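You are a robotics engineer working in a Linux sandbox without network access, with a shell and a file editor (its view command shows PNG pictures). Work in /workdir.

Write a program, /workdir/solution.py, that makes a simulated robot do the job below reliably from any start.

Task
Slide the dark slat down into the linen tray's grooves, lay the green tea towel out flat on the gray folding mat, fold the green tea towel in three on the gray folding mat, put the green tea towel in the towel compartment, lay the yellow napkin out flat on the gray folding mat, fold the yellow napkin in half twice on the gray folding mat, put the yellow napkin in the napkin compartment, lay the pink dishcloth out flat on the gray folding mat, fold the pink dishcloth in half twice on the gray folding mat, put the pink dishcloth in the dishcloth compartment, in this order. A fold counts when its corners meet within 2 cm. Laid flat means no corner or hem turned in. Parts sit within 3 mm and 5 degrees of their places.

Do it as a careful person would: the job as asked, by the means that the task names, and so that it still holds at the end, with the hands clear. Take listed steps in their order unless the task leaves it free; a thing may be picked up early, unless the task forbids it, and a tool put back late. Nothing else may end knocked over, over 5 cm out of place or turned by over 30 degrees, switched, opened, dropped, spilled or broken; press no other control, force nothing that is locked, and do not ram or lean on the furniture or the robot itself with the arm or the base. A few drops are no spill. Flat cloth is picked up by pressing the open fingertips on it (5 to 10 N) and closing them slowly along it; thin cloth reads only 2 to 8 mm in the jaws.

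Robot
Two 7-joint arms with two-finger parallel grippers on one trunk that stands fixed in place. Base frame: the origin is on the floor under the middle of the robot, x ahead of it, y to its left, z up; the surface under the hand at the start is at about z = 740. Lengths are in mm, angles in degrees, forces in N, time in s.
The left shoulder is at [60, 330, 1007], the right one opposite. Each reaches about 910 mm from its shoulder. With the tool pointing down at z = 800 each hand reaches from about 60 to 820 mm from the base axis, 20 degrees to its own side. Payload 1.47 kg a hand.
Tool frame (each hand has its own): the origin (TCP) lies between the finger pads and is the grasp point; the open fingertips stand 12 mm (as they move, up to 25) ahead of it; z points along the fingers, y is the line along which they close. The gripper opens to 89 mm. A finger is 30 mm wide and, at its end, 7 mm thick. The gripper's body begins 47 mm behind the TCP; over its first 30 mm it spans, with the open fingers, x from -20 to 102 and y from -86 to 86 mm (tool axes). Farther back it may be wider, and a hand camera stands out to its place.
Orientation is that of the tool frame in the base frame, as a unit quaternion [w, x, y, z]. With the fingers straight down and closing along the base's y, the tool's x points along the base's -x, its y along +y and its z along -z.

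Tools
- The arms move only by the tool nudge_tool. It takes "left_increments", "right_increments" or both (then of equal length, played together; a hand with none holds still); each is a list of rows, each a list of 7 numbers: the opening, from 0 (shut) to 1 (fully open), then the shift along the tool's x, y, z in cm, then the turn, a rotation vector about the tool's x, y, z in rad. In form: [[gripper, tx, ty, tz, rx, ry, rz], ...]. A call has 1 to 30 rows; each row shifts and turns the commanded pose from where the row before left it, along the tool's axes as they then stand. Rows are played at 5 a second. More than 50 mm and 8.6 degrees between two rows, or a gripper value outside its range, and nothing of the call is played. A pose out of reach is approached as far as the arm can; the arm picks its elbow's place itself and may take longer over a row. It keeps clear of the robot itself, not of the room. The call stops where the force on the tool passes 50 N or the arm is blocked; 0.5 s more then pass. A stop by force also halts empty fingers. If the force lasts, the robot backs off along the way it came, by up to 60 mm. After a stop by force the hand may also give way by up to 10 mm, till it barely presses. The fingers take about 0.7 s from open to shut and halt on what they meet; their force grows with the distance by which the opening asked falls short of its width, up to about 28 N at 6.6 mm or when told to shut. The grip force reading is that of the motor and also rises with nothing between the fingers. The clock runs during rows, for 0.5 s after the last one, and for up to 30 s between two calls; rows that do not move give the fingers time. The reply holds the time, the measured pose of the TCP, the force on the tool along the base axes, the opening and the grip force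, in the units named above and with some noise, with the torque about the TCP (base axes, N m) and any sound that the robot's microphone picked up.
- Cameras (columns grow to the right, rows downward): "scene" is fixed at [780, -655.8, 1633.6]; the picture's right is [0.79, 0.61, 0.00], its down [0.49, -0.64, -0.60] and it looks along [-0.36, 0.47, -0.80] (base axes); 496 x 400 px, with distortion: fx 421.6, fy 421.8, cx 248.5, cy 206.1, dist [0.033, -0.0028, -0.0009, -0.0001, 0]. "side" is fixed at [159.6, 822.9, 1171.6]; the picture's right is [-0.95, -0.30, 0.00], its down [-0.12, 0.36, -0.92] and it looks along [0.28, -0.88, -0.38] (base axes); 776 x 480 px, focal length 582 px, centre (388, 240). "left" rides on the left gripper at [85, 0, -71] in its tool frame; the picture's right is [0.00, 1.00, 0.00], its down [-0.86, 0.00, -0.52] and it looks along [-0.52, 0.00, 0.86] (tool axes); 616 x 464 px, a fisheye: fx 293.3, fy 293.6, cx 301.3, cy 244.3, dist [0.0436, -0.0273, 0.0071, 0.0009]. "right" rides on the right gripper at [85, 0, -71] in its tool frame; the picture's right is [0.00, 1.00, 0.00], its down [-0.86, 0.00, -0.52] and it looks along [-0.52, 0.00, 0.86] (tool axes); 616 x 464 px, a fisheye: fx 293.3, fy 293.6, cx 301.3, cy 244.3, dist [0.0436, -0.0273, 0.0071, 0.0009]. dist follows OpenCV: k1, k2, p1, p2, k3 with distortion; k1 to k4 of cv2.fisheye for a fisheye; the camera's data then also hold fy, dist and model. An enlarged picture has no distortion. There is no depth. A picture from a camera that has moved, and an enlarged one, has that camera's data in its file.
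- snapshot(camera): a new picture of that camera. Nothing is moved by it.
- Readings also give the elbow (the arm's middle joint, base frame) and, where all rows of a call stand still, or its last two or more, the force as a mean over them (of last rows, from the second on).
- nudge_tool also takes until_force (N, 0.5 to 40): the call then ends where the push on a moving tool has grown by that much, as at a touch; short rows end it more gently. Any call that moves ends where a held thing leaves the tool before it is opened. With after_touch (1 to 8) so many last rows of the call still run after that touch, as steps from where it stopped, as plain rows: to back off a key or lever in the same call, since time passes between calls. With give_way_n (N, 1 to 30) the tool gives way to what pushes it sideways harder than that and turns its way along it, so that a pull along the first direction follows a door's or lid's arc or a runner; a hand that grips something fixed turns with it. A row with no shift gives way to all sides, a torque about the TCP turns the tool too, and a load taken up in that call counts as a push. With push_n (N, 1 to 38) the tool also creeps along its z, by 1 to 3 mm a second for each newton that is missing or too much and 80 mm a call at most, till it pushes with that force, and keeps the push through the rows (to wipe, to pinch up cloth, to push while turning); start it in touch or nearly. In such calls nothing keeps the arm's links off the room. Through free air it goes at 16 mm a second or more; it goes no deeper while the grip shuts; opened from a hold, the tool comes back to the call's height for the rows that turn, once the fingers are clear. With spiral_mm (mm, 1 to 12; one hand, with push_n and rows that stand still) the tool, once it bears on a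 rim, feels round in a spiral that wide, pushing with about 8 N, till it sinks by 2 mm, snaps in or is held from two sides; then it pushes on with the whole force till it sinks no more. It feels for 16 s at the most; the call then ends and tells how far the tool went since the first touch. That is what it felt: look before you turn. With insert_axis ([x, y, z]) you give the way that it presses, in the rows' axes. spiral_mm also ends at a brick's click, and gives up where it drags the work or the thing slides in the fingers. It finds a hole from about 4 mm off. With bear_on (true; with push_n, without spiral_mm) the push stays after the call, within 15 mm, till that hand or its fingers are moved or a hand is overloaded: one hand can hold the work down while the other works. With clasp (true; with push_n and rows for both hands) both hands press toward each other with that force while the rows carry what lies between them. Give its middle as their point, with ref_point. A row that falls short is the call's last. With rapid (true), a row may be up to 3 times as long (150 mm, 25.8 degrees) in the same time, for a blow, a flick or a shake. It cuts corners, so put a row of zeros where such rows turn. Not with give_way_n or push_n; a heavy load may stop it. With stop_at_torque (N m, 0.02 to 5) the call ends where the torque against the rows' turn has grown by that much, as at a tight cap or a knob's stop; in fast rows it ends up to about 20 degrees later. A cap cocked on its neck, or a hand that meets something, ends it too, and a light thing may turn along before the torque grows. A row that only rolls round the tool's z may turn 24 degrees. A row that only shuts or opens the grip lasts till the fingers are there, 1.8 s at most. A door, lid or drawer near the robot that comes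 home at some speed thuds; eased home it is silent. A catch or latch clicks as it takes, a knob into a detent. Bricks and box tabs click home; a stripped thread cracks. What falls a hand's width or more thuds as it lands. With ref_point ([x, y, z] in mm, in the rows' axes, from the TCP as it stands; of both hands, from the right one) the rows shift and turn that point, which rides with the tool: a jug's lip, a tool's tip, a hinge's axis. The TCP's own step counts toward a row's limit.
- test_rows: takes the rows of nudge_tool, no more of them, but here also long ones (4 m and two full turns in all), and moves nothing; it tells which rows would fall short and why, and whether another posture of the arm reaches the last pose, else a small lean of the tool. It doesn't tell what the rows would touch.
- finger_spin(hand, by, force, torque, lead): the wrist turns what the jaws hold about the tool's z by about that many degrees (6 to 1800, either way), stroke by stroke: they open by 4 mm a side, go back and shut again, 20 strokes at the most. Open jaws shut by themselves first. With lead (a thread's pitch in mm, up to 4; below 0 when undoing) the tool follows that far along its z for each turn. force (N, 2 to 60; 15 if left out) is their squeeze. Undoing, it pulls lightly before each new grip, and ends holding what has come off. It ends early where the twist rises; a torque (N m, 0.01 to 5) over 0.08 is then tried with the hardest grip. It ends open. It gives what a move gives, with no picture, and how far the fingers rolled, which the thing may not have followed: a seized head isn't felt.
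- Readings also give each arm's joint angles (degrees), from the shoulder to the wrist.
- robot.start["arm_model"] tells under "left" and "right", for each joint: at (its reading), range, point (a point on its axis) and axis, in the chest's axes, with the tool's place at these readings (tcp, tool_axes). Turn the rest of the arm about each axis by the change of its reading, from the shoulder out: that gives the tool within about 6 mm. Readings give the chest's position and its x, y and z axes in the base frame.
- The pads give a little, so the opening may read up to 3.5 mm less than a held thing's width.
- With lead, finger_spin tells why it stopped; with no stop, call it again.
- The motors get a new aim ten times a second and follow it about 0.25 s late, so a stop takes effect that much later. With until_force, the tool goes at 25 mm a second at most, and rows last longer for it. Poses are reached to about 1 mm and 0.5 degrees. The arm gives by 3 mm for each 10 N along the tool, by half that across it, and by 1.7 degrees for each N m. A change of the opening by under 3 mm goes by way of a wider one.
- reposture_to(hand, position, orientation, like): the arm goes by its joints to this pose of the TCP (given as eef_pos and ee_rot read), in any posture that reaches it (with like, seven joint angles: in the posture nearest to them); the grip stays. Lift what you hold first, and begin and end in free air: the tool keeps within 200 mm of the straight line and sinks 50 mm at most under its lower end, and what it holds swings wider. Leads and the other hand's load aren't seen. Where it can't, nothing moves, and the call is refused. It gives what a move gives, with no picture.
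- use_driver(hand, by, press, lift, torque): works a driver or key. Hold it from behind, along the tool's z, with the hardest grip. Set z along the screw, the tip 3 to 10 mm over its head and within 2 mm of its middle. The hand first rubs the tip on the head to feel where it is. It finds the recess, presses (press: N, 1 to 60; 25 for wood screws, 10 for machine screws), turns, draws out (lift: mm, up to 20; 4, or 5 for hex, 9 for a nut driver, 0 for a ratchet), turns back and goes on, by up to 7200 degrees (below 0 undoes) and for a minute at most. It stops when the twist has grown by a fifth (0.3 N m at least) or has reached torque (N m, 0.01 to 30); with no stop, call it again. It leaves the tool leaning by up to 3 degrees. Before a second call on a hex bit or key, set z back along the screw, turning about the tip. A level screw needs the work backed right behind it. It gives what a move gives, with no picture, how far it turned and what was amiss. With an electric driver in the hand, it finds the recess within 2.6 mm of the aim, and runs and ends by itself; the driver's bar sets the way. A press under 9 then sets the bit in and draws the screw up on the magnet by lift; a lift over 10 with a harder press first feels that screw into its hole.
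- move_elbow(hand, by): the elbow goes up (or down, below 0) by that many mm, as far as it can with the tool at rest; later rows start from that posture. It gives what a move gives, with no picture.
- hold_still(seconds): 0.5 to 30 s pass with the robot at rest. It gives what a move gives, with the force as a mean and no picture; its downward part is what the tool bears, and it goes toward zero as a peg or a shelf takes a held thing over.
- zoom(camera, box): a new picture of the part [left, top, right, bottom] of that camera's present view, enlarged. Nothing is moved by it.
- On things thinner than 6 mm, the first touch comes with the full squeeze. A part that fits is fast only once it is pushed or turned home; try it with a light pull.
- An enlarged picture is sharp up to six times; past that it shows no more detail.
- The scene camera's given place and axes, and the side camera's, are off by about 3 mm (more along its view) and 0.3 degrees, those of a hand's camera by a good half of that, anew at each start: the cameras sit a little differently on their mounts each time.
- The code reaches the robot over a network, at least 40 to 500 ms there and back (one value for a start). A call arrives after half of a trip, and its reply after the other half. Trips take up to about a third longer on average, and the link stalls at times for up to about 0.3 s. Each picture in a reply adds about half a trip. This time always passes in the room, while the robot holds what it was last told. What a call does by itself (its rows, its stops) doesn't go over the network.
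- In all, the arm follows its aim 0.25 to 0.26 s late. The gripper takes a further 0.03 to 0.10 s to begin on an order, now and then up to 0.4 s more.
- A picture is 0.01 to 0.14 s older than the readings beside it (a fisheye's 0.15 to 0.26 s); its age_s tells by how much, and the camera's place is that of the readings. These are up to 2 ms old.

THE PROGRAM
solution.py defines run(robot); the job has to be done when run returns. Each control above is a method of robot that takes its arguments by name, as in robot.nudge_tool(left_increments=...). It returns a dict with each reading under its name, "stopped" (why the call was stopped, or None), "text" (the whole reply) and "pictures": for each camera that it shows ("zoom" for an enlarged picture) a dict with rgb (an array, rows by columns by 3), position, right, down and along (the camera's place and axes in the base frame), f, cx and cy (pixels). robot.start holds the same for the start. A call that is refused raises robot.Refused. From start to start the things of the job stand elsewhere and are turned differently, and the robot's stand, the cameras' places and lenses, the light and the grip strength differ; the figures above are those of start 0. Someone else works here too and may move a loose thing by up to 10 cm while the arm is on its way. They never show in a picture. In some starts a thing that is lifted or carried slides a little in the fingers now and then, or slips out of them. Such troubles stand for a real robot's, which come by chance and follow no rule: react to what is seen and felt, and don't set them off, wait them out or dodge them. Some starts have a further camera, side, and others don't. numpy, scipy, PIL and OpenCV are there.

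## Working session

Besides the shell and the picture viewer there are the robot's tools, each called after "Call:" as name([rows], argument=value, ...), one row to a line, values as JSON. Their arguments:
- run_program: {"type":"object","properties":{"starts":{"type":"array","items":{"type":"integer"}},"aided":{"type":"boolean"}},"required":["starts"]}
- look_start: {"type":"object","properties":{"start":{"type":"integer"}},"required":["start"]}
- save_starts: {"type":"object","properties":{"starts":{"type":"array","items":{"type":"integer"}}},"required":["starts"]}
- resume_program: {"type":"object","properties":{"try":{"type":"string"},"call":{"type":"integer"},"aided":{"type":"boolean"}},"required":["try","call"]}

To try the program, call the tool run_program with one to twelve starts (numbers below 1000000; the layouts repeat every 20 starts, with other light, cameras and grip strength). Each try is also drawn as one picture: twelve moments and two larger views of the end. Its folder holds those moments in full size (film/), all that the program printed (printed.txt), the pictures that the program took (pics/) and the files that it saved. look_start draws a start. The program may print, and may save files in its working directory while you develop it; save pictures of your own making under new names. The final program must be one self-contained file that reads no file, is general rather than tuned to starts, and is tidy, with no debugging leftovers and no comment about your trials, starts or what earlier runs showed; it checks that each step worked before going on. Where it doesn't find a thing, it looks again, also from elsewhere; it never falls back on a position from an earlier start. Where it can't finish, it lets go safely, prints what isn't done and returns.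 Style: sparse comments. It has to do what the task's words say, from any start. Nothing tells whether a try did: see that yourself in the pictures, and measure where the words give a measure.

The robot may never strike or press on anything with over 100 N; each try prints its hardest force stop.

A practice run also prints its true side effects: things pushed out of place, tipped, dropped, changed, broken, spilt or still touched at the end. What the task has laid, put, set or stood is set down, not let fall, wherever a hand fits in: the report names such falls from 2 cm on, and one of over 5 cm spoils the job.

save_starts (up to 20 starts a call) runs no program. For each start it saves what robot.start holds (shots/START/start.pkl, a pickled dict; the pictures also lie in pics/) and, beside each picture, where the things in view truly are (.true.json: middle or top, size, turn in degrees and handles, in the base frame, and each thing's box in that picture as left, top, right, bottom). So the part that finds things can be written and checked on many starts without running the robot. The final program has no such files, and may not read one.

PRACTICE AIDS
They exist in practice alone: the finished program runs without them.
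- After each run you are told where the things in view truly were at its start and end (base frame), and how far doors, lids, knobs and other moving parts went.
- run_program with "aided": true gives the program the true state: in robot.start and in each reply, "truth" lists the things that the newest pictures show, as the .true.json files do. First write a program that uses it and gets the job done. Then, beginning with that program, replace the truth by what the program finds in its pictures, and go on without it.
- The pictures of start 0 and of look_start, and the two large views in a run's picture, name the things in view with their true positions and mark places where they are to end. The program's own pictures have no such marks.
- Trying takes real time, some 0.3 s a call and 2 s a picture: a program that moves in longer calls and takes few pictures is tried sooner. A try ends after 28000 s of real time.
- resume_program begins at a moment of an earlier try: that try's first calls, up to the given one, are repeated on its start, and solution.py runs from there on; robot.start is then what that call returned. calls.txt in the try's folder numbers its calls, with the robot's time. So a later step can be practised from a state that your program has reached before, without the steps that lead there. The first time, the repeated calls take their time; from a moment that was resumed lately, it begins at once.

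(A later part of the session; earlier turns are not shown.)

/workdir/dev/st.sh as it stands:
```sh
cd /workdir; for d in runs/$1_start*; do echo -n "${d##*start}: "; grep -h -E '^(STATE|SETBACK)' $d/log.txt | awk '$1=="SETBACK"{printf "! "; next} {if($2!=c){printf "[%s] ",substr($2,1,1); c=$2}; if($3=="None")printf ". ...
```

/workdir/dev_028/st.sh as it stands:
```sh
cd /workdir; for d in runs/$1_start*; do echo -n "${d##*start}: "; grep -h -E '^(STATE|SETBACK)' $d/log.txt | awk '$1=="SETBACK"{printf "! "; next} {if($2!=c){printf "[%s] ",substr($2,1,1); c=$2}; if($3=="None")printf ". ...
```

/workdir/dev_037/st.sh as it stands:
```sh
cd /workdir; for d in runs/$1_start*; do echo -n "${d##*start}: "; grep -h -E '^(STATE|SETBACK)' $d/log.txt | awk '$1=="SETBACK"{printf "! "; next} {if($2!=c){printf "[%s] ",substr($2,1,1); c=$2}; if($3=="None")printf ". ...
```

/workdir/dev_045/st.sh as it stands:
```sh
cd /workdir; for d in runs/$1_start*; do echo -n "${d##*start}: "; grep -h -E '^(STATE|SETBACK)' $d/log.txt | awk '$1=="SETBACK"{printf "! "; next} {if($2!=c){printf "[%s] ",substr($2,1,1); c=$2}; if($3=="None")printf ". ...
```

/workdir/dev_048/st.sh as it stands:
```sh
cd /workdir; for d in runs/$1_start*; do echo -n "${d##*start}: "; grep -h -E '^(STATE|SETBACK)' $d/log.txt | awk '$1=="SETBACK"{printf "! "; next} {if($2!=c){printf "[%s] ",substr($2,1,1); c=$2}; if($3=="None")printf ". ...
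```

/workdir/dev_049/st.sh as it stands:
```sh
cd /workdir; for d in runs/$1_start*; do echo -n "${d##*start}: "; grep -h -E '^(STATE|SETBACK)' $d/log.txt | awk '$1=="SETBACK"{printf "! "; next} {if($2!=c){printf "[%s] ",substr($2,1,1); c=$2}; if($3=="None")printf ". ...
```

```bash
cd /workdir; bash dev/st.sh 049; for s in 65 66 67 68 69 70; do echo -n "$s: "; grep REAL runs/049_start$s/log.txt | awk 'NR%6==1{printf "%s/%s ", $2,$3}'; echo; done; for s in 65 68 69; do echo == $s; grep -E '^(LOOK|SAVE|EXCESS|SETBACK|STRETCH)' runs/049_start$s/log.txt | cut -c1-130; done
```

```text
65: [g] ..... 0@169  1@191 ............................................ end 1022
66: [g] ..... 0@176  1@196 .................... 0@648  1@669  2@696 [y] .... 0@799  1@821 ... 0@927 .. end 965
67: [g] ........ 0@217  1@237  2@263 [y] ... 0@339 ..... 0@473  1@493 .... 0@623  1@642 ... 0@749 ... 0@833  1@859  2@894  3@913 [p] .... end 988
68: [g] ..... 0@170  1@188 ......... 0@446  1@467 ...! ........... 0@808 ....... end 986
69: [g] .........! ...... 0@499  1@521 .......... 0@835  1@858 ...... end 1032
70: [g] ...! ....... 0@317  1@338 .... 0@460  1@485  2@508 [y] ...... 0@662  1@680  2@714  3@733 [p] ............ end 989
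65: 102/52 851/191 1819/338 2326/475 2589/564 3080/670 3612/769 4284/860 4848/977 
66: 146/60 893/196 1854/342 2417/486 2941/617 3561/728 4684/880 
67: 121/51 834/182 1607/318 2190/462 2700/600 3527/749 4610/894 
68: 92/50 830/188 1798/346 2323/494 3220/650 3945/767 4755/908 
69: 189/104 1050/267 1907/431 2403/577 3284/754 4489/917 
70: 106/52 954/211 1872/363 2429/511 3086/662 4228/807 4864/942 
== 65
LOOK green area 21039.0 True [129. 177. 123. 211.] misfit 29.7 [ 5. 18.  7. 30.] [ 374. -414.] yaw -21
SAVE 0 drag
LOOK green area 32685.0 True [317. 134. 269.  92.] misfit 35.3 [ 6. 35.  3.  3.] [370.  21.] yaw -4
SAVE 1 drag
LOOK green area 62490.0 True [444. 163. 393. 161.] misfit 50.4 [50. 17.  9. 35.] [387. -54.] yaw 5
SAVE 2 1.0 0 hem
STRETCH 324 2.5 True 3.3 5.5
LOOK green area 87295.0 True [405. 174. 404. 260.] misfit 17.6 [ 2. 14.  7. 18.] [445. -41.] yaw 13
SAVE 3 2.3 180 hem
STRETCH 329 2.5 True 3.0 2.8
LOOK green area 108968.0 True [265. 415. 264. 406.] misfit 12.3 [ 2.  7. 12.  4.] [405. -44.] yaw -0
SAVE 4 wipe 47
LOOK green area 109601.0 True [265. 415. 266. 408.] misfit 6.8 [3. 7. 7. 4.] [406. -44.] yaw -0
SAVE 5 crease
LOOK green area 38698.0 True [278. 138. 273. 140.] misfit 4.4 [4. 3. 2. 2.] [409. 101.] yaw -1
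EXCESS 1 [9.8 4.7 0.1 1.8] seams 515.0 482.0 slack 0
SAVE 6 edge 53
LOOK green area 47972.0 True [276. 210. 259. 190.] misfit 61.3 [61. 10.  1.  6.] [ 628. -321.] yaw -1
EXCESS 2 [71.8 52.1 -8.8  8.5] seams 1701.0 1579.0 slack 0
EXCESS 1 [-58.2 -77.9 121.2 138.5] seams 1701.0 1579.0 slack 0
SAVE 7 drag
LOOK green area 44903.0 True [217. 403. 134. 301.] misfit 120.1 [ 20. 120.  34.  12.] [406. -23.] yaw -21
SAVE 8 0.5 0 diag
STRETCH 340 2.5 True 4.2 3.0
LOOK green area 51579.0 True [246. 402. 114. 291.] misfit 38.9 [34. 39. 22.  3.] [446.  -9.] yaw -32
SAVE 9 0.5 0 diag
STRETCH 402 2.5 True 2.8 3.0
LOOK green area 64746.0 True [221. 232. 491. 243.] misfit 37.9 [ 2. 15. 34. 21.] [438. -59.] yaw -4
SAVE 10 1.2 180 hem
STRETCH 317 2.5 True 3.0 2.3
LOOK green area 55803.0 True [233.  38. 447. 427.] misfit 25.7 [ 6. 13.  5. 26.] [ 396. -110.] yaw 4
SAVE 11 0.5 0 diag
STRETCH 389 2.5 True 3.6 2.9
LOOK green area 66630.0 True [224. 278. 480. 197.] misfit 37.1 [ 1. 10. 31.  2.] [418. -80.] yaw -12
SAVE 12 drag
LOOK green area 44400.0 True [206. 407. 110. 288.] misfit 43.9 [11.  9. 44. 11.] [391. -22.] yaw 45
SAVE 13 0.5 0 diag
STRETCH 389 2.5 True 3.0 3.3
LOOK green area 63947.0 True [275. 438.  70. 379.] misfit 28.0 [ 6. 28.  5. 14.] [459. -41.] yaw -25
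SAVE 14 0.5 180 hem
STRETCH 303 2.5 True 2.6 2.7
LOOK green area 96626.0 True [401. 220. 395. 269.] misfit 21.3 [ 2.  6.  7. 21.] [395. -22.] yaw 1
SAVE 15 0.9 0 hem
STRETCH 314 2.5 True 2.4 3.4
LOOK green area 97836.0 True [411. 209. 398. 277.] misfit 14.2 [14.  9.  5.  8.] [414. -46.] yaw 11
SAVE 16 1.4 180 hem
STRETCH 316 2.5 True 2.6 2.8
LOOK green area 103825.0 True [397. 262. 393. 260.] misfit 11.2 [11.  1.  6.  2.] [397. -30.] yaw 3
SAVE 17 1.8 0 hem
STRETCH 303 2.5 True 2.8 2.0
LOOK green area 106958.0 True [400. 268. 404. 262.] misfit 10.5 [10.  4. 11.  0.] [409. -25.] yaw -0
SAVE 18 wipe 47
LOOK green area 107487.0 True [403. 267. 406. 262.] misfit 10.1 [ 9.  5. 10.  1.] [410. -27.] yaw -0
SAVE 19 wipe 45
LOOK green area 107690.0 True [267. 404. 261. 407.] misfit 9.0 [6. 9. 1. 8.] [411. -26.] yaw -0
SAVE 20 wipe 44
LOOK green area 107354.0 True [403. 265. 408. 262.] misfit 7.9 [8. 4. 8. 1.] [412. -22.] yaw 0
SAVE 21 wipe 45
LOOK green area 107154.0 True [406. 264. 406. 262.] misfit 7.9 [8. 3. 7. 1.] [412. -22.] yaw 1
SAVE 22 1.0 0 over
STRETCH 315 2.5 True 2.5 2.4
LOOK green area 82239.0 True [219. 379. 199. 406.] misfit 10.9 [11.  1.  6.  7.] [456. -26.] yaw -1
SAVE 23 0.6 180 hem
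STRETCH 329 2.5 True 2.8 2.7
LOOK green area 98765.0 True [233. 408. 250. 398.] misfit 15.0 [2. 1. 7. 1.] [390. -50.] yaw -3
SAVE 24 1.4 0 hem
STRETCH 315 2.5 True 3.1 2.6
LOOK green area 97397.0 True [233. 408. 249. 394.] misfit 15.4 [ 3.  3. 15.  3.] [427. -33.] yaw -2
SAVE 25 2.1 180 hem
STRETCH 328 2.5 True 2.5 2.3
LOOK green area 100312.0 True [409. 233. 408. 252.] misfit 11.5 [1. 3. 0. 7.] [397. -46.] yaw 0
SAVE 26 1.0 0 hem
STRETCH 329 2.5 True 2.5 2.3
LOOK green area 100840.0 True [403. 229. 410. 263.] misfit 11.0 [ 3.  3.  5. 11.] [424. -47.] yaw 3
SAVE 27 wipe 50
LOOK green area 101059.0 True [403. 228. 410. 265.] misfit 12.4 [ 2.  3.  4. 12.] [425. -48.] yaw 3
SAVE 28 wipe 45
LOOK green area 101783.0 True [411. 228. 408. 266.] misfit 11.3 [ 2.  3.  4. 11.] [425. -45.] yaw 3
SAVE 29 wipe 74
LOOK green area 102006.0 True [406. 231. 413. 263.] misfit 11.1 [ 1.  0.  3. 11.] [422. -45.] yaw 2
SAVE 30 wipe 71
LOOK green area 102388.0 True [408. 231. 413. 263.] misfit 10.5 [ 0.  1.  1. 10.] [424. -43.] yaw 2
SAVE 31 1.6 0 over
STRETCH 329 2.5 True 2.6 2.7
LOOK green area 87867.0 True [415. 220. 392. 218.] misfit 25.9 [13.  9. 26.  2.] [446. -54.] yaw 2
SAVE 32 1.9 180 hem
STRETCH 316 2.5 True 3.2 2.4
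LOOK green area 103523.0 False [272. 389. 243. 418.] misfit 12.7 [12.  7.  2. 13.] [383.  50.] yaw -9
LOOK green area 103034.0 True [272. 392. 243. 409.] misfit 14.9 [15.  6.  2.  5.] [384.  49.] yaw -9
SAVE 33 1.5 0 hem
STRETCH 305 2.5 True 3.0 2.8
LOOK green area 100678.0 True [264. 372. 252. 408.] misfit 12.4 [ 9. 12.  6. 11.] [415. -27.] yaw 2
SAVE 34 wipe 46
LOOK green area 101325.0 True [408. 266. 374. 252.] misfit 12.8 [12.  8. 11.  6.] [414. -27.] yaw -0
SAVE 35 wipe 45
LOOK green area 103132.0 True [412. 268. 377. 254.] misfit 12.4 [ 7.  5. 12.  4.] [414. -24.] yaw -0
SAVE 36 wipe 71
LOOK green area 99921.0 True [394. 262. 376. 253.] misfit 10.9 [ 5.  8. 11.  6.] [418.  -8.] yaw 2
SAVE 37 wipe 54
LOOK green area 100063.0 True [396. 260. 376. 254.] misfit 10.4 [ 5.  6. 10.  6.] [419.  -8.] yaw 2
SAVE 38 1.7 180 hem
STRETCH 315 2.5 True 2.3 2.6
LOOK green area 103619.0 True [401. 268. 388. 255.] misfit 9.5 [7. 5. 9. 2.] [403. -34.] yaw -0
SAVE 39 1.0 0 hem
STRETCH 301 2.5 True 2.8 2.2
LOOK green area 106618.0 True [268. 405. 262. 397.] misfit 14.1 [ 6. 14.  1. 10.] [409. -21.] yaw -0
SAVE 40 wipe 50
LOOK green area 107110.0 True [267. 406. 262. 400.] misfit 12.1 [ 7. 12.  1.  8.] [410. -24.] yaw -1
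SAVE 41 wipe 48
LOOK green area 106055.0 True [266. 401. 264. 394.] misfit 7.8 [3. 8. 2. 6.] [409. -17.] yaw -3
SAVE 42 wipe 47
LOOK green area 105496.0 True [263. 409. 263. 389.] misfit 8.2 [4. 8. 2. 6.] [410. -13.] yaw -2
SAVE 43 wipe 59
LOOK green area 105733.0 True [263. 408. 264. 392.] misfit 7.4 [4. 7. 2. 6.] [409. -12.] yaw -1
SAVE 44 1.0 0 over
STRETCH 303 2.5 True 2.9 2.3
LOOK green area 83629.0 True [409. 220. 372. 211.] misfit 14.6 [12. 15.  6.  6.] [447. -22.] yaw -1
SAVE 45 2.0 180 hem
STRETCH 328 2.5 True 2.6 2.6
LOOK green area 97576.0 True [238. 411. 238. 407.] misfit 10.3 [6. 5. 7. 1.] [395. -47.] yaw -1
SAVE 46 1.0 0 hem
STRETCH 329 2.5 True 2.8 2.3
LOOK green area 95570.0 True [237. 401. 235. 406.] misfit 9.7 [ 8.  1. 10.  5.] [426. -30.] yaw -1
SAVE 47 1.8 180 hem
STRETCH 328 2.5 True 2.4 2.7
LOOK green area 97114.0 True [238. 399. 241. 406.] misfit 9.4 [8. 6. 8. 2.] [394. -50.] yaw -0
SAVE 48 1.0 0 hem
STRETCH 329 2.5 True 3.0 2.1
LOOK green area 96086.0 True [408. 238. 400. 235.] misfit 11.3 [ 5. 11.  1.  9.] [419. -31.] yaw 1
SAVE 49 1.8 0 over
STRETCH 330 2.5 True 2.1 2.3
LOOK green area 88476.0 True [413. 215. 398. 222.] misfit 23.3 [10.  7. 23.  2.] [445. -54.] yaw 3
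== 68
LOOK green area 21123.0 True [131. 177. 123. 214.] misfit 31.4 [ 5. 18.  7. 31.] [ 373. -415.] yaw -21
SAVE 0 drag
LOOK green area 41918.0 True [282. 436.  95. 214.] misfit 65.2 [21. 65. 24. 17.] [416.  -3.] yaw 43
SAVE 1 0.5 0 diag
STRETCH 409 2.5 True 2.5 3.5
LOOK green area 65033.0 True [236. 482. 225. 235.] misfit 40.9 [12. 18. 22.  0.] [429. -71.] yaw -30
SAVE 2 1.2 180 hem
STRETCH 304 2.5 True 3.1 3.3
LOOK green area 86603.0 True [193. 417. 266. 367.] misfit 33.5 [ 1. 33. 12. 12.] [389. -43.] yaw -22
SAVE 3 1.6 0 hem
STRETCH 328 2.5 True 2.8 2.7
LOOK green area 107268.0 True [268. 400. 260. 414.] misfit 19.7 [10.  2. 20.  8.] [412. -31.] yaw -2
SAVE 4 1.7 180 hem
STRETCH 318 2.5 True 2.2 2.7
LOOK green area 108678.0 True [410. 265. 410. 263.] misfit 7.3 [3. 1. 6. 7.] [405. -34.] yaw 0
SAVE 5 crease
LOOK green area 38802.0 True [273. 148. 271. 135.] misfit 14.2 [ 2. 14.  3.  1.] [405. 107.] yaw -3
EXCESS 1 [ 5.1  3.5 10.2 -2.7] seams 365.0 340.0 slack 0
SAVE 6 edge 50
LOOK green area 48132.0 True [291. 221. 257. 170.] misfit 45.6 [46. 23.  3.  2.] [ 620. -332.] yaw -4
EXCESS 2 [ 83.3  31.9 -11.4  22.8] seams 1684.0 1563.0 slack 0
EXCESS 1 [-46.7 -98.1 118.6 152.8] seams 1684.0 1563.0 slack 0
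SAVE 7 drag
LOOK green area 40978.0 True [166. 257. 165. 293.] misfit 46.0 [46.  7. 12. 26.] [374.  29.] yaw -0
SAVE 8 drag
LOOK green area 28031.0 True [174. 236. 165. 225.] misfit 27.1 [20. 27. 13. 27.] [393.  26.] yaw 35
SAVE 9 drag
LOOK green area 46350.0 True [330. 124. 424. 344.] misfit 214.0 [ 11.  33.   3. 214.] [ 423. -101.] yaw 20
SAVE 10 0.4 0 diag
STRETCH 312 2.5 True 3.2 4.1
LOOK green area 34307.0 True [369.  59. 375. 184.] misfit 102.5 [103.   4.   5.  19.] [466. -23.] yaw 18
SAVE 11 drag
LOOK green area 37202.0 True [113. 440. 103. 403.] misfit 32.0 [31. 21. 32.  8.] [394. -65.] yaw -43
SAVE 12 0.6 0 diag
STRETCH 432 2.5 True 3.3 2.8
LOOK green area 54814.0 True [ 46. 466. 229. 386.] misfit 13.6 [ 1.  5. 14.  6.] [456. -85.] yaw 23
SAVE 13 2.5 180 hem
STRETCH 330 2.5 True 3.3 2.6
LOOK green area 106967.0 True [253. 408. 268. 409.] misfit 8.6 [4. 5. 5. 4.] [399. -42.] yaw 1
SAVE 14 2.1 0 hem
STRETCH 321 2.5 True 2.1 2.8
LOOK green area 108718.0 True [267. 414. 257. 413.] misfit 15.2 [ 4. 15.  5.  7.] [410. -33.] yaw -1
SAVE 15 1.5 180 hem
STRETCH 329 2.5 True 2.8 2.7
LOOK green area 109969.0 True [413. 267. 411. 264.] misfit 7.9 [2. 3. 8. 4.] [405. -39.] yaw 0
SAVE 16 crease
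LOOK green area 39808.0 True [280. 146. 270. 143.] misfit 13.3 [ 7. 13.  1.  2.] [400.  98.] yaw -1
EXCESS 1 [12.   1.6  8.   4.6] seams 325.0 316.0 slack 0
SAVE 17 edge 53
LOOK green area 37035.0 True [292. 140. 261. 130.] misfit 11.9 [ 9.  3. 12.  1.] [ 658. -320.] yaw 6
EXCESS 2 [ 2.1 -7.5 -7.4 24.1] seams 398.0 355.0 slack 1
EXCESS 1 [-127.9 -137.5  122.6  154.1] seams 398.0 355.0 slack 0
SAVE 18 drag
LOOK green area 31827.0 True [156. 228. 140. 260.] misfit 24.1 [23. 12.  2. 24.] [383.  28.] yaw -35
SAVE 19 drag
LOOK green area 43421.0 True [196. 280. 189. 312.] misfit 69.1 [18. 69. 20. 19.] [419. -44.] yaw -37
SAVE 20 0.5 0 diag
STRETCH 345 2.5 True 1.4 3.0
SETBACK the cloth slipped out
LOOK green area 38260.0 True [186. 359. 109. 373.] misfit 100.2 [  3. 100.  18.  11.] [412. -42.] yaw -8
SAVE 21 0.9 180 hem
STRETCH 316 2.5 True 3.7 5.1
LOOK green area 67647.0 True [128. 355. 280. 417.] misfit 46.4 [27.  9. 10. 46.] [355. -31.] yaw -3
SAVE 22 0.6 0 hem
STRETCH 395 2.5 True 2.7 3.7
LOOK green area 63143.0 True [139. 488. 256. 298.] misfit 22.8 [17. 20. 14. 10.] [420. -82.] yaw -34
SAVE 23 1.2 180 hem
STRETCH 322 2.5 True 3.0 3.3
LOOK green area 102073.0 True [403. 250. 405. 253.] misfit 10.7 [9. 1. 6. 9.] [407. -23.] yaw -0
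SAVE 24 1.8 0 hem
STRETCH 316 2.5 True 2.9 2.6
LOOK green area 108615.0 True [267. 412. 262. 408.] misfit 13.0 [ 7. 13.  3.  7.] [411. -29.] yaw 0
SAVE 25 wipe 49
LOOK green area 109234.0 True [268. 413. 262. 408.] misfit 11.9 [ 4. 12.  3.  7.] [410. -31.] yaw -0
SAVE 26 1.1 180 hem
STRETCH 329 2.5 True 2.8 3.2
LOOK green area 104173.0 True [255. 402. 266. 394.] misfit 8.6 [1. 8. 9. 1.] [407. -41.] yaw 0
SAVE 27 1.6 0 hem
STRETCH 328 2.5 True 2.6 2.9
LOOK green area 108955.0 True [266. 411. 265. 408.] misfit 11.7 [ 7. 12.  3.  5.] [406. -42.] yaw 1
SAVE 28 wipe 45
LOOK green area 109618.0 True [267. 413. 265. 408.] misfit 11.6 [ 7. 12.  2.  5.] [407. -44.] yaw 0
SAVE 29 1.4 0 over
STRETCH 316 2.5 True 3.0 2.9
LOOK green area 89812.0 True [219. 396. 227. 413.] misfit 22.4 [14.  3. 22.  5.] [439. -26.] yaw 3
SAVE 30 2.0 180 hem
STRETCH 316 2.5 True 3.0 3.0
LOOK green area 109016.0 True [266. 407. 267. 412.] misfit 18.8 [19.  7.  9.  3.] [401. -44.] yaw -1
SAVE 31 wipe 60
LOOK green area 110325.0 True [266. 411. 270. 410.] misfit 9.2 [4. 7. 9. 4.] [399. -47.] yaw -2
SAVE 32 crease
LOOK green area 42771.0 True [268. 158. 274. 156.] misfit 7.9 [8. 7. 3. 4.] [405.  82.] yaw -2
EXCESS 1 [ 0.3  5.9 20.4 17.8] seams 419.0 400.0 slack 0
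SAVE 33 crease
LOOK green area 52373.0 True [139. 280. 251. 271.] misfit 12.8 [ 3.  2. 13. 11.] [ 376. -150.] yaw 25
SAVE 34 drag
LOOK green area 48859.0 True [329.  95. 426. 206.] misfit 33.0 [33.  8. 21. 23.] [386. -97.] yaw 16
SAVE 35 0.5 0 diag
STRETCH 371 2.5 True 3.1 2.4
LOOK green area 62118.0 True [369. 213. 465. 124.] misfit 54.4 [54.  5. 14. 10.] [448. -43.] yaw -8
SAVE 36 0.6 0 diag
STRETCH 348 2.5 True 3.3 3.1
LOOK green area 46043.0 True [194. 394.  81. 352.] misfit 40.5 [ 3.  8. 11. 11.] [458. -37.] yaw -21
SAVE 37 0.9 180 hem
STRETCH 369 2.5 True 3.6 2.2
LOOK green area 34394.0 True [399.  57. 419. 153.] misfit 46.1 [38.  1.  8. 11.] [484. -53.] yaw 15
SAVE 38 drag
LOOK green area 46713.0 True [428. 113. 403. 120.] misfit 19.9 [14. 11.  9. 20.] [404. -74.] yaw 3
== 69
LOOK green area 21888.0 True [132. 181. 126. 216.] misfit 31.0 [ 4. 19.  7. 31.] [ 378. -418.] yaw -22
SAVE 0 drag
LOOK green area 36709.0 True [313. 135. 289. 111.] misfit 17.7 [ 8. 16. 18. 11.] [385.  16.] yaw 0
SAVE 1 drag
LOOK green area 57099.0 True [474. 218. 364. 105.] misfit 52.7 [29. 12. 53. 15.] [396. -36.] yaw 1
SAVE 2 0.7 180 hem
STRETCH 333 2.5 True 3.5 3.4
LOOK green area 57421.0 True [375. 155. 401. 156.] misfit 27.0 [ 2.  2. 27. 26.] [338. -56.] yaw -1
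SAVE 3 1.0 0 hem
STRETCH 329 2.5 True 2.4 3.1
LOOK green area 102187.0 True [350. 273. 406. 272.] misfit 15.7 [13.  4. 16.  0.] [417. -29.] yaw 3
SAVE 4 0.7 180 hem
STRETCH 330 2.5 True 2.7 2.1
LOOK green area 112592.0 True [419. 274. 418. 264.] misfit 17.0 [ 1.  6. 17.  7.] [416. -29.] yaw 1
SAVE 5 wipe 56
LOOK green area 112892.0 True [419. 273. 418. 265.] misfit 13.6 [ 1.  6. 14.  7.] [415. -29.] yaw 1
SAVE 6 1.4 0 hem
STRETCH 342 2.5 True 2.4 2.2
LOOK green area 113204.0 True [421. 266. 418. 272.] misfit 13.8 [ 7.  6. 14.  1.] [418. -51.] yaw 4
SAVE 7 wipe 50
LOOK green area 113610.0 True [421. 267. 419. 272.] misfit 11.4 [ 7.  6. 11.  0.] [418. -52.] yaw 4
SAVE 8 1.7 180 hem
STRETCH 343 2.5 True 2.2 0.2
SETBACK the cloth slipped out
LOOK green area 50532.0 True [135. 384. 180. 376.] misfit 47.0 [38. 47. 34. 12.] [ 448. -104.] yaw -5
SAVE 9 drag
LOOK green area 52920.0 True [218. 387. 219. 366.] misfit 100.9 [ 11. 101.  17.  24.] [374. -70.] yaw 22
SAVE 10 0.5 0 diag
STRETCH 401 2.5 True 5.0 3.3
LOOK green area 58433.0 True [243. 425. 101. 384.] misfit 35.2 [ 8. 19. 18. 34.] [466. -32.] yaw -26
SAVE 11 0.9 180 hem
STRETCH 337 2.5 True 8.9 6.8
LOOK green area 98026.0 True [432. 254. 393. 220.] misfit 15.7 [10.  3.  6. 11.] [387. -30.] yaw 4
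SAVE 12 1.0 180 over
STRETCH 314 2.5 True 3.0 2.4
LOOK green area 93469.0 True [393. 233. 420. 227.] misfit 17.6 [ 4.  2. 12. 18.] [377. -27.] yaw -0
SAVE 13 1.0 0 hem
STRETCH 329 2.5 True 3.5 2.2
LOOK green area 113778.0 True [418. 274. 416. 271.] misfit 13.0 [ 4.  8.  1. 13.] [404. -31.] yaw -0
SAVE 14 wipe 48
LOOK green area 114463.0 True [417. 274. 418. 272.] misfit 8.2 [3. 8. 4. 5.] [404. -31.] yaw -0
SAVE 15 crease
LOOK green area 39346.0 True [146. 284. 135. 274.] misfit 12.3 [ 3. 12. 12.  3.] [403. 113.] yaw -1
EXCESS 1 [11.3  1.  -4.8  7. ] seams 307.0 282.0 slack 0
SAVE 16 edge 57
LOOK green area 37669.0 True [138. 273. 142. 268.] misfit 20.6 [ 9.  6.  3. 21.] [ 647. -325.] yaw -2
EXCESS 2 [-1.4  3.   0.2 -4.8] seams 543.0 480.0 slack 0
EXCESS 1 [-134.9 -130.5  133.7  128.7] seams 543.0 480.0 slack 0
SAVE 17 drag
LOOK green area 36842.0 True [154. 249. 134. 275.] misfit 23.7 [ 8. 10. 24. 11.] [420.  35.] yaw -7
SAVE 18 drag
LOOK green area 45771.0 True [223. 187. 276. 264.] misfit 62.8 [59.  8. 63. 21.] [400.  -6.] yaw -39
SAVE 19 0.5 0 diag
STRETCH 309 2.5 True 3.1 3.0
LOOK green area 46508.0 True [305. 361.  60. 282.] misfit 27.2 [ 4. 27.  3. 27.] [471.  12.] yaw 44
SAVE 20 drag
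LOOK green area 44228.0 True [120. 377. 188. 327.] misfit 54.6 [39. 20. 16. 55.] [ 419. -110.] yaw -30
SAVE 21 0.5 0 diag
STRETCH 342 2.5 True 2.7 3.7
LOOK green area 41015.0 True [515. 254. 382. 107.] misfit 168.8 [ 17. 169.  17.  10.] [471.  22.] yaw -10
SAVE 22 0.5 0 diag
STRETCH 387 2.5 True 4.3 3.4
LOOK green area 40258.0 True [471.  58. 419. 157.] misfit 81.3 [81.  8. 11. 13.] [473. -58.] yaw 16
SAVE 23 drag
LOOK green area 66480.0 True [202. 382. 208. 401.] misfit 83.5 [83. 24. 42. 31.] [402. -89.] yaw -23
SAVE 24 0.5 0 diag
STRETCH 417 2.5 True 2.8 2.8
LOOK green area 69718.0 True [219. 233. 523. 328.] misfit 99.4 [99. 20. 33. 31.] [417. -95.] yaw 17
SAVE 25 1.4 180 hem
STRETCH 333 7 True 3.5 2.3
LOOK green area 99353.0 True [389. 274. 420. 223.] misfit 14.2 [14.  5. 14. 12.] [372. -37.] yaw 4
SAVE 26 1.7 0 hem
STRETCH 329 2.5 True 2.3 2.2
LOOK green area 112379.0 True [414. 273. 413. 268.] misfit 9.6 [10.  6.  1.  5.] [410. -35.] yaw -0
SAVE 27 crease
LOOK green area 37969.0 True [277. 140. 268. 136.] misfit 6.2 [5. 6. 2. 3.] [403. 109.] yaw -2
EXCESS 1 [ 6.5 -2.2  1.8 -2.1] seams 373.0 304.0 slack 0
SAVE 28 edge 51
LOOK green area 38655.0 True [206. 263. 149. 291.] misfit 60.1 [ 5. 17. 13. 60.] [ 623. -323.] yaw 11
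EXCESS 2 [67.7 11.4 -8.  20.2] seams 900.0 759.0 slack 1
EXCESS 1 [ -65.  -121.2  124.7  152.8] seams 900.0 759.0 slack 0
SAVE 29 drag
LOOK green area 38113.0 True [174. 140. 270. 269.] misfit 41.7 [16.  1. 13. 42.] [387.   6.] yaw -42
SAVE 30 drag
LOOK green area 48542.0 True [186. 261. 226. 280.] misfit 49.0 [49. 14. 10. 18.] [ 375. -143.] yaw -30
SAVE 31 0.5 0 diag
STRETCH 321 2.5 True 3.2 3.2
LOOK green area 49187.0 True [255. 411. 148. 276.] misfit 106.7 [107.  23.  31.  23.] [438. -18.] yaw -21
SAVE 32 0.8 180 hem
STRETCH 397 2.5 True 2.9 2.2
LOOK green area 59233.0 True [378. 394.  77. 256.] misfit 19.5 [10.  4.  3. 10.] [471.   8.] yaw 39
SAVE 33 0.9 180 hem
STRETCH 330 2.5 True 2.4 3.1
LOOK green area 84229.0 True [286. 246. 274. 391.] misfit 15.5 [3. 6. 7. 9.] [408.   8.] yaw 28
```

```bash
cd /workdir/runs; for s in 66 67 70; do echo == $s; grep -E '^(LOOK|SAVE|EXCESS|SETBACK|STATE)' 049_start$s/log.txt | grep -B1 -A2 EXCESS | grep -v '^--' | cut -c1-130; done; for s in 65 66 67 68 69 70; do echo $s; ls 049_start$s/near*; grep -A6 '^SAVE.*edge' 049_start$s/log.txt | grep -E '^(SAVE|PINCH|PRESS)' | tr '\n' ' '; echo; done
```

```text
== 66
LOOK green area 38716.0 True [280. 147. 269. 133.] misfit 12.5 [ 5. 12.  3.  2.] [410.  97.] yaw -5
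EXCESS 1 [12.3  1.4  8.6 -5.2] seams 298.0 288.0 slack 0
STATE green 1 196
SAVE 6 edge 53
LOOK green area 37738.0 True [234. 245.  78. 307.] misfit 32.8 [ 7. 13.  7.  5.] [ 637. -324.] yaw 10
EXCESS 2 [ 96.2 -59.9 -23.2  38.5] seams 1067.0 917.0 slack 0
EXCESS 1 [ -33.5 -189.7  106.6  168.3] seams 1067.0 917.0 slack 0
STATE green None 222
SAVE 7 drag
LOOK green area 38810.0 True [277. 152. 271. 129.] misfit 8.8 [7. 9. 6. 1.] [414.  96.] yaw -5
EXCESS 1 [ 8.8  2.6 14.4 -9.4] seams 300.0 266.0 slack 0
STATE green 1 669
SAVE 28 edge 52
LOOK green area 35968.0 True [150. 270. 124. 257.] misfit 9.7 [ 9.  2.  2. 10.] [ 647. -310.] yaw -3
EXCESS 2 [ 12.  -14.2   2.1 -11. ] seams 593.0 496.0 slack 1
STATE green 2 696
SAVE 29 STOWED
LOOK yellow area 33447.0 True [117. 261. 130. 274.] misfit 12.8 [12.  2.  1. 13.] [386.  -7.] yaw 4
EXCESS 1 [-13.5  -1.3  -0.7  12.2] seams 0.0 0.0 slack 0
STATE yellow 1 821
SAVE 35 edge 48
LOOK yellow area 23103.0 True [224. 115. 147. 151.] misfit 10.4 [10.  6.  1.  1.] [384. -51.] yaw 7
EXCESS 2 [-16.   20.2  16.3  93. ] seams 642.0 542.0 slack 0
EXCESS 1 [ -16.    20.2 -114.7  -38. ] seams 642.0 542.0 slack 0
STATE yellow None 856
SAVE 37 0.4 0 hem
LOOK yellow area 36353.0 True [151. 270. 114. 278.] misfit 11.5 [12.  6.  1.  5.] [385.   4.] yaw -4
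EXCESS 1 [ 20.5 -16.1   9.   17.5] seams 0.0 0.0 slack 0
STATE yellow None 944
SAVE 41 1.7 180 hem
== 67
LOOK green area 39121.0 True [269. 143. 269. 145.] misfit 5.4 [5. 3. 2. 2.] [412.  91.] yaw -1
EXCESS 1 [0.5 1.2 3.9 5.9] seams 370.0 352.0 slack 0
STATE green 1 237
SAVE 9 edge 48
LOOK green area 38955.0 True [148. 268. 146. 259.] misfit 9.4 [9. 4. 6. 2.] [ 647. -315.] yaw -6
EXCESS 2 [ 8.4  6.8 -0.1 -9.3] seams 443.0 435.0 slack 0
STATE green 2 263
SAVE 10 STOWED
LOOK yellow area 37072.0 True [146. 261. 129. 273.] misfit 7.1 [7. 3. 1. 5.] [382.  -3.] yaw -4
EXCESS 1 [16.1 -1.   1.1 12.8] seams 34.0 14.0 slack 0
STATE yellow None 361
SAVE 15 1.8 179 hem
LOOK yellow area 35514.0 True [121. 272. 139. 274.] misfit 16.0 [ 6.  4.  4. 16.] [386.   2.] yaw -0
EXCESS 1 [-11.2   6.9   7.9   9.7] seams 15.0 13.0 slack 1
STATE yellow 1 493
SAVE 21 edge 48
LOOK yellow area 19794.0 True [148. 131. 145. 140.] misfit 9.4 [7. 9. 9. 5.] [390. -62.] yaw 3
EXCESS 2 [-1.2  7.7 12.4 15.6] seams 374.0 292.0 slack 0
EXCESS 1 [  -1.2    7.7 -119.7 -116.5] seams 374.0 292.0 slack 1
STATE yellow None 528
SAVE 23 drag
LOOK yellow area 34873.0 True [274. 135. 269. 120.] misfit 9.8 [ 4. 10.  4.  1.] [390. -14.] yaw 0
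EXCESS 1 [  3.1 -11.9   4.5   9.7] seams 96.0 30.0 slack 1
STATE yellow 1 642
SAVE 28 edge 48
LOOK yellow area 23117.0 True [215. 131. 130. 156.] misfit 25.7 [12. 26.  1.  6.] [394. -74.] yaw 9
EXCESS 2 [-1.3 24.  -2.5 82.6] seams 830.0 660.0 slack 1
EXCESS 1 [  -1.3   24.  -134.6  -49.4] seams 830.0 660.0 slack 1
STATE yellow None 679
SAVE 30 drag
LOOK yellow area 37736.0 True [268. 136. 259. 150.] misfit 10.7 [11.  6.  1.  3.] [374. -11.] yaw 5
EXCESS 1 [ 4.9 18.3 -3.9  5.3] seams 0.0 0.0 slack 1
STATE yellow None 767
SAVE 34 1.6 179 hem
LOOK yellow area 35012.0 True [121. 268. 137. 275.] misfit 9.2 [5. 9. 3. 6.] [392.  -4.] yaw 1
EXCESS 1 [-10.8   4.8   4.   11. ] seams 6.0 0.0 slack 2
STATE yellow 1 859
SAVE 38 edge 48
LOOK yellow area 18326.0 True [133. 132. 138. 137.] misfit 6.4 [6. 2. 5. 4.] [392. -80.] yaw 2
EXCESS 2 [-0.2  4.7  6.7  1. ] seams 0.0 0.0 slack 2
STATE yellow 2 894
SAVE 40 edge 52
LOOK yellow area 17207.0 True [136. 136. 133. 118.] misfit 7.2 [4. 7. 3. 3.] [658. -52.] yaw -3
EXCESS 3 [  4.7 -14.1   0.7   4.3] seams 0.0 0.0 slack 0
STATE yellow 3 913
SAVE 41 STOWED
== 70
LOOK green area 39806.0 True [276. 144. 273. 144.] misfit 10.5 [ 5.  4.  1. 10.] [405. 100.] yaw -1
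EXCESS 1 [7.9 5.1 6.1 6.1] seams 385.0 367.0 slack 0
STATE green 1 338
SAVE 11 edge 53
LOOK green area 44609.0 True [407. 223. 319.  95.] misfit 115.2 [ 18. 115.  13.   3.] [ 662. -369.] yaw 0
EXCESS 2 [ 84.9 -43.4  50.7 138.7] seams 917.0 805.0 slack 0
EXCESS 1 [ -45.1 -173.4  180.7  268.7] seams 917.0 805.0 slack 0
STATE green None 363
SAVE 12 drag
LOOK green area 38926.0 True [279. 144. 268. 139.] misfit 5.8 [4. 6. 6. 1.] [413.  96.] yaw -3
EXCESS 1 [10.8  0.3  6.   1.1] seams 358.0 325.0 slack 0
STATE green 1 485
SAVE 17 edge 52
LOOK green area 36885.0 True [141. 268. 137. 258.] misfit 9.6 [ 1.  3. 10.  3.] [ 655. -317.] yaw -1
EXCESS 2 [ 3.1 -1.2 -0.2 -9.9] seams 630.0 501.0 slack 1
STATE green 2 508
SAVE 18 STOWED
LOOK yellow area 33889.0 True [263. 119. 267. 135.] misfit 5.0 [5. 2. 4. 4.] [392. -13.] yaw 1
EXCESS 1 [-12.8   2.9   3.1  -0.7] seams 0.0 0.0 slack 0
STATE yellow 1 680
SAVE 26 edge 48
LOOK yellow area 18431.0 True [132. 137. 138. 133.] misfit 6.6 [7. 1. 5. 2.] [390. -91.] yaw -4
EXCESS 2 [0.5 6.1 5.2 1.7] seams 0.0 0.0 slack 0
STATE yellow 2 714
SAVE 28 edge 52
LOOK yellow area 17531.0 True [128. 135. 127. 137.] misfit 6.6 [2. 5. 2. 5.] [648. -58.] yaw -3
EXCESS 3 [-4.  -4.6  2.9  5.1] seams 0.0 0.0 slack 0
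STATE yellow 3 733
SAVE 29 STOWED
65
049_start65/near06_fold.jpg
049_start65/near07_fold.jpg
SAVE 6 edge 53 PRESS [('right', np.float64(6.4))] 
66
049_start66/near06_fold.jpg
049_start66/near07_fold.jpg
049_start66/near28_fold.jpg
049_start66/near30_end.jpg
049_start66/near35_fold.jpg
049_start66/near36_fold.jpg
049_start66/near37_fold.jpg
049_start66/near41_fold.jpg
SAVE 6 edge 53 PRESS [('right', np.float64(2.5))] PINCH [('right', 8.3)] SAVE 28 edge 52 PRESS [('right', np.float64(6.1))] SAVE 35 edge 48 PRESS [('right', np.float64(3.6))] PINCH [('right', 9.1)] 
67
049_start67/near09_fold.jpg
049_start67/near11_end.jpg
049_start67/near15_fold.jpg
049_start67/near21_fold.jpg
049_start67/near22_fold.jpg
049_start67/near23_fold.jpg
049_start67/near28_fold.jpg
049_start67/near29_fold.jpg
049_start67/near30_fold.jpg
049_start67/near34_fold.jpg
049_start67/near38_fold.jpg
049_start67/near39_fold.jpg
049_start67/near40_fold.jpg
049_start67/near42_end.jpg
SAVE 9 edge 48 PRESS [('right', np.float64(3.1))] SAVE 21 edge 48 PRESS [('right', np.float64(2.4))] PINCH [('right', 2.7)] SAVE 28 edge 48 PRESS [('right', np.float64(4.2))] SAVE 38 edge 48 PRESS [('right', np.float64(2.1))] PINCH [('right', 3.3)] SAVE 40 edge 52 PRESS [('right', np.float64(2.7))] PINCH [('right', 5.9)] 
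68
049_start68/near06_fold.jpg
049_start68/near07_fold.jpg
049_start68/near17_fold.jpg
049_start68/near18_fold.jpg
049_start68/near33_fold.jpg
SAVE 6 edge 50 PRESS [('right', np.float64(3.2))] PINCH [('right', 7.9)] SAVE 17 edge 53 PRESS [('right', np.float64(5.6))] 
69
049_start69/near16_fold.jpg
049_start69/near17_fold.jpg
049_start69/near28_fold.jpg
049_start69/near29_fold.jpg
SAVE 16 edge 57 PRESS [('right', np.float64(4.6))] SAVE 28 edge 51 PRESS [('right', np.float64(7.9))] 
70
049_start70/near11_fold.jpg
049_start70/near12_fold.jpg
049_start70/near17_fold.jpg
049_start70/near19_end.jpg
049_start70/near26_fold.jpg
049_start70/near27_fold.jpg
049_start70/near28_fold.jpg
049_start70/near30_end.jpg
SAVE 11 edge 53 PRESS [('right', np.float64(4.9))] SAVE 17 edge 52 PRESS [('right', np.float64(4.6))] PINCH [('right', 6.3)] SAVE 26 edge 48 PRESS [('right', np.float64(2.6))] PINCH [('right', 12.3)] SAVE 28 edge 52 PRESS [('right', np.float64(3.3))] PINCH [('right', 5.2)] 
```

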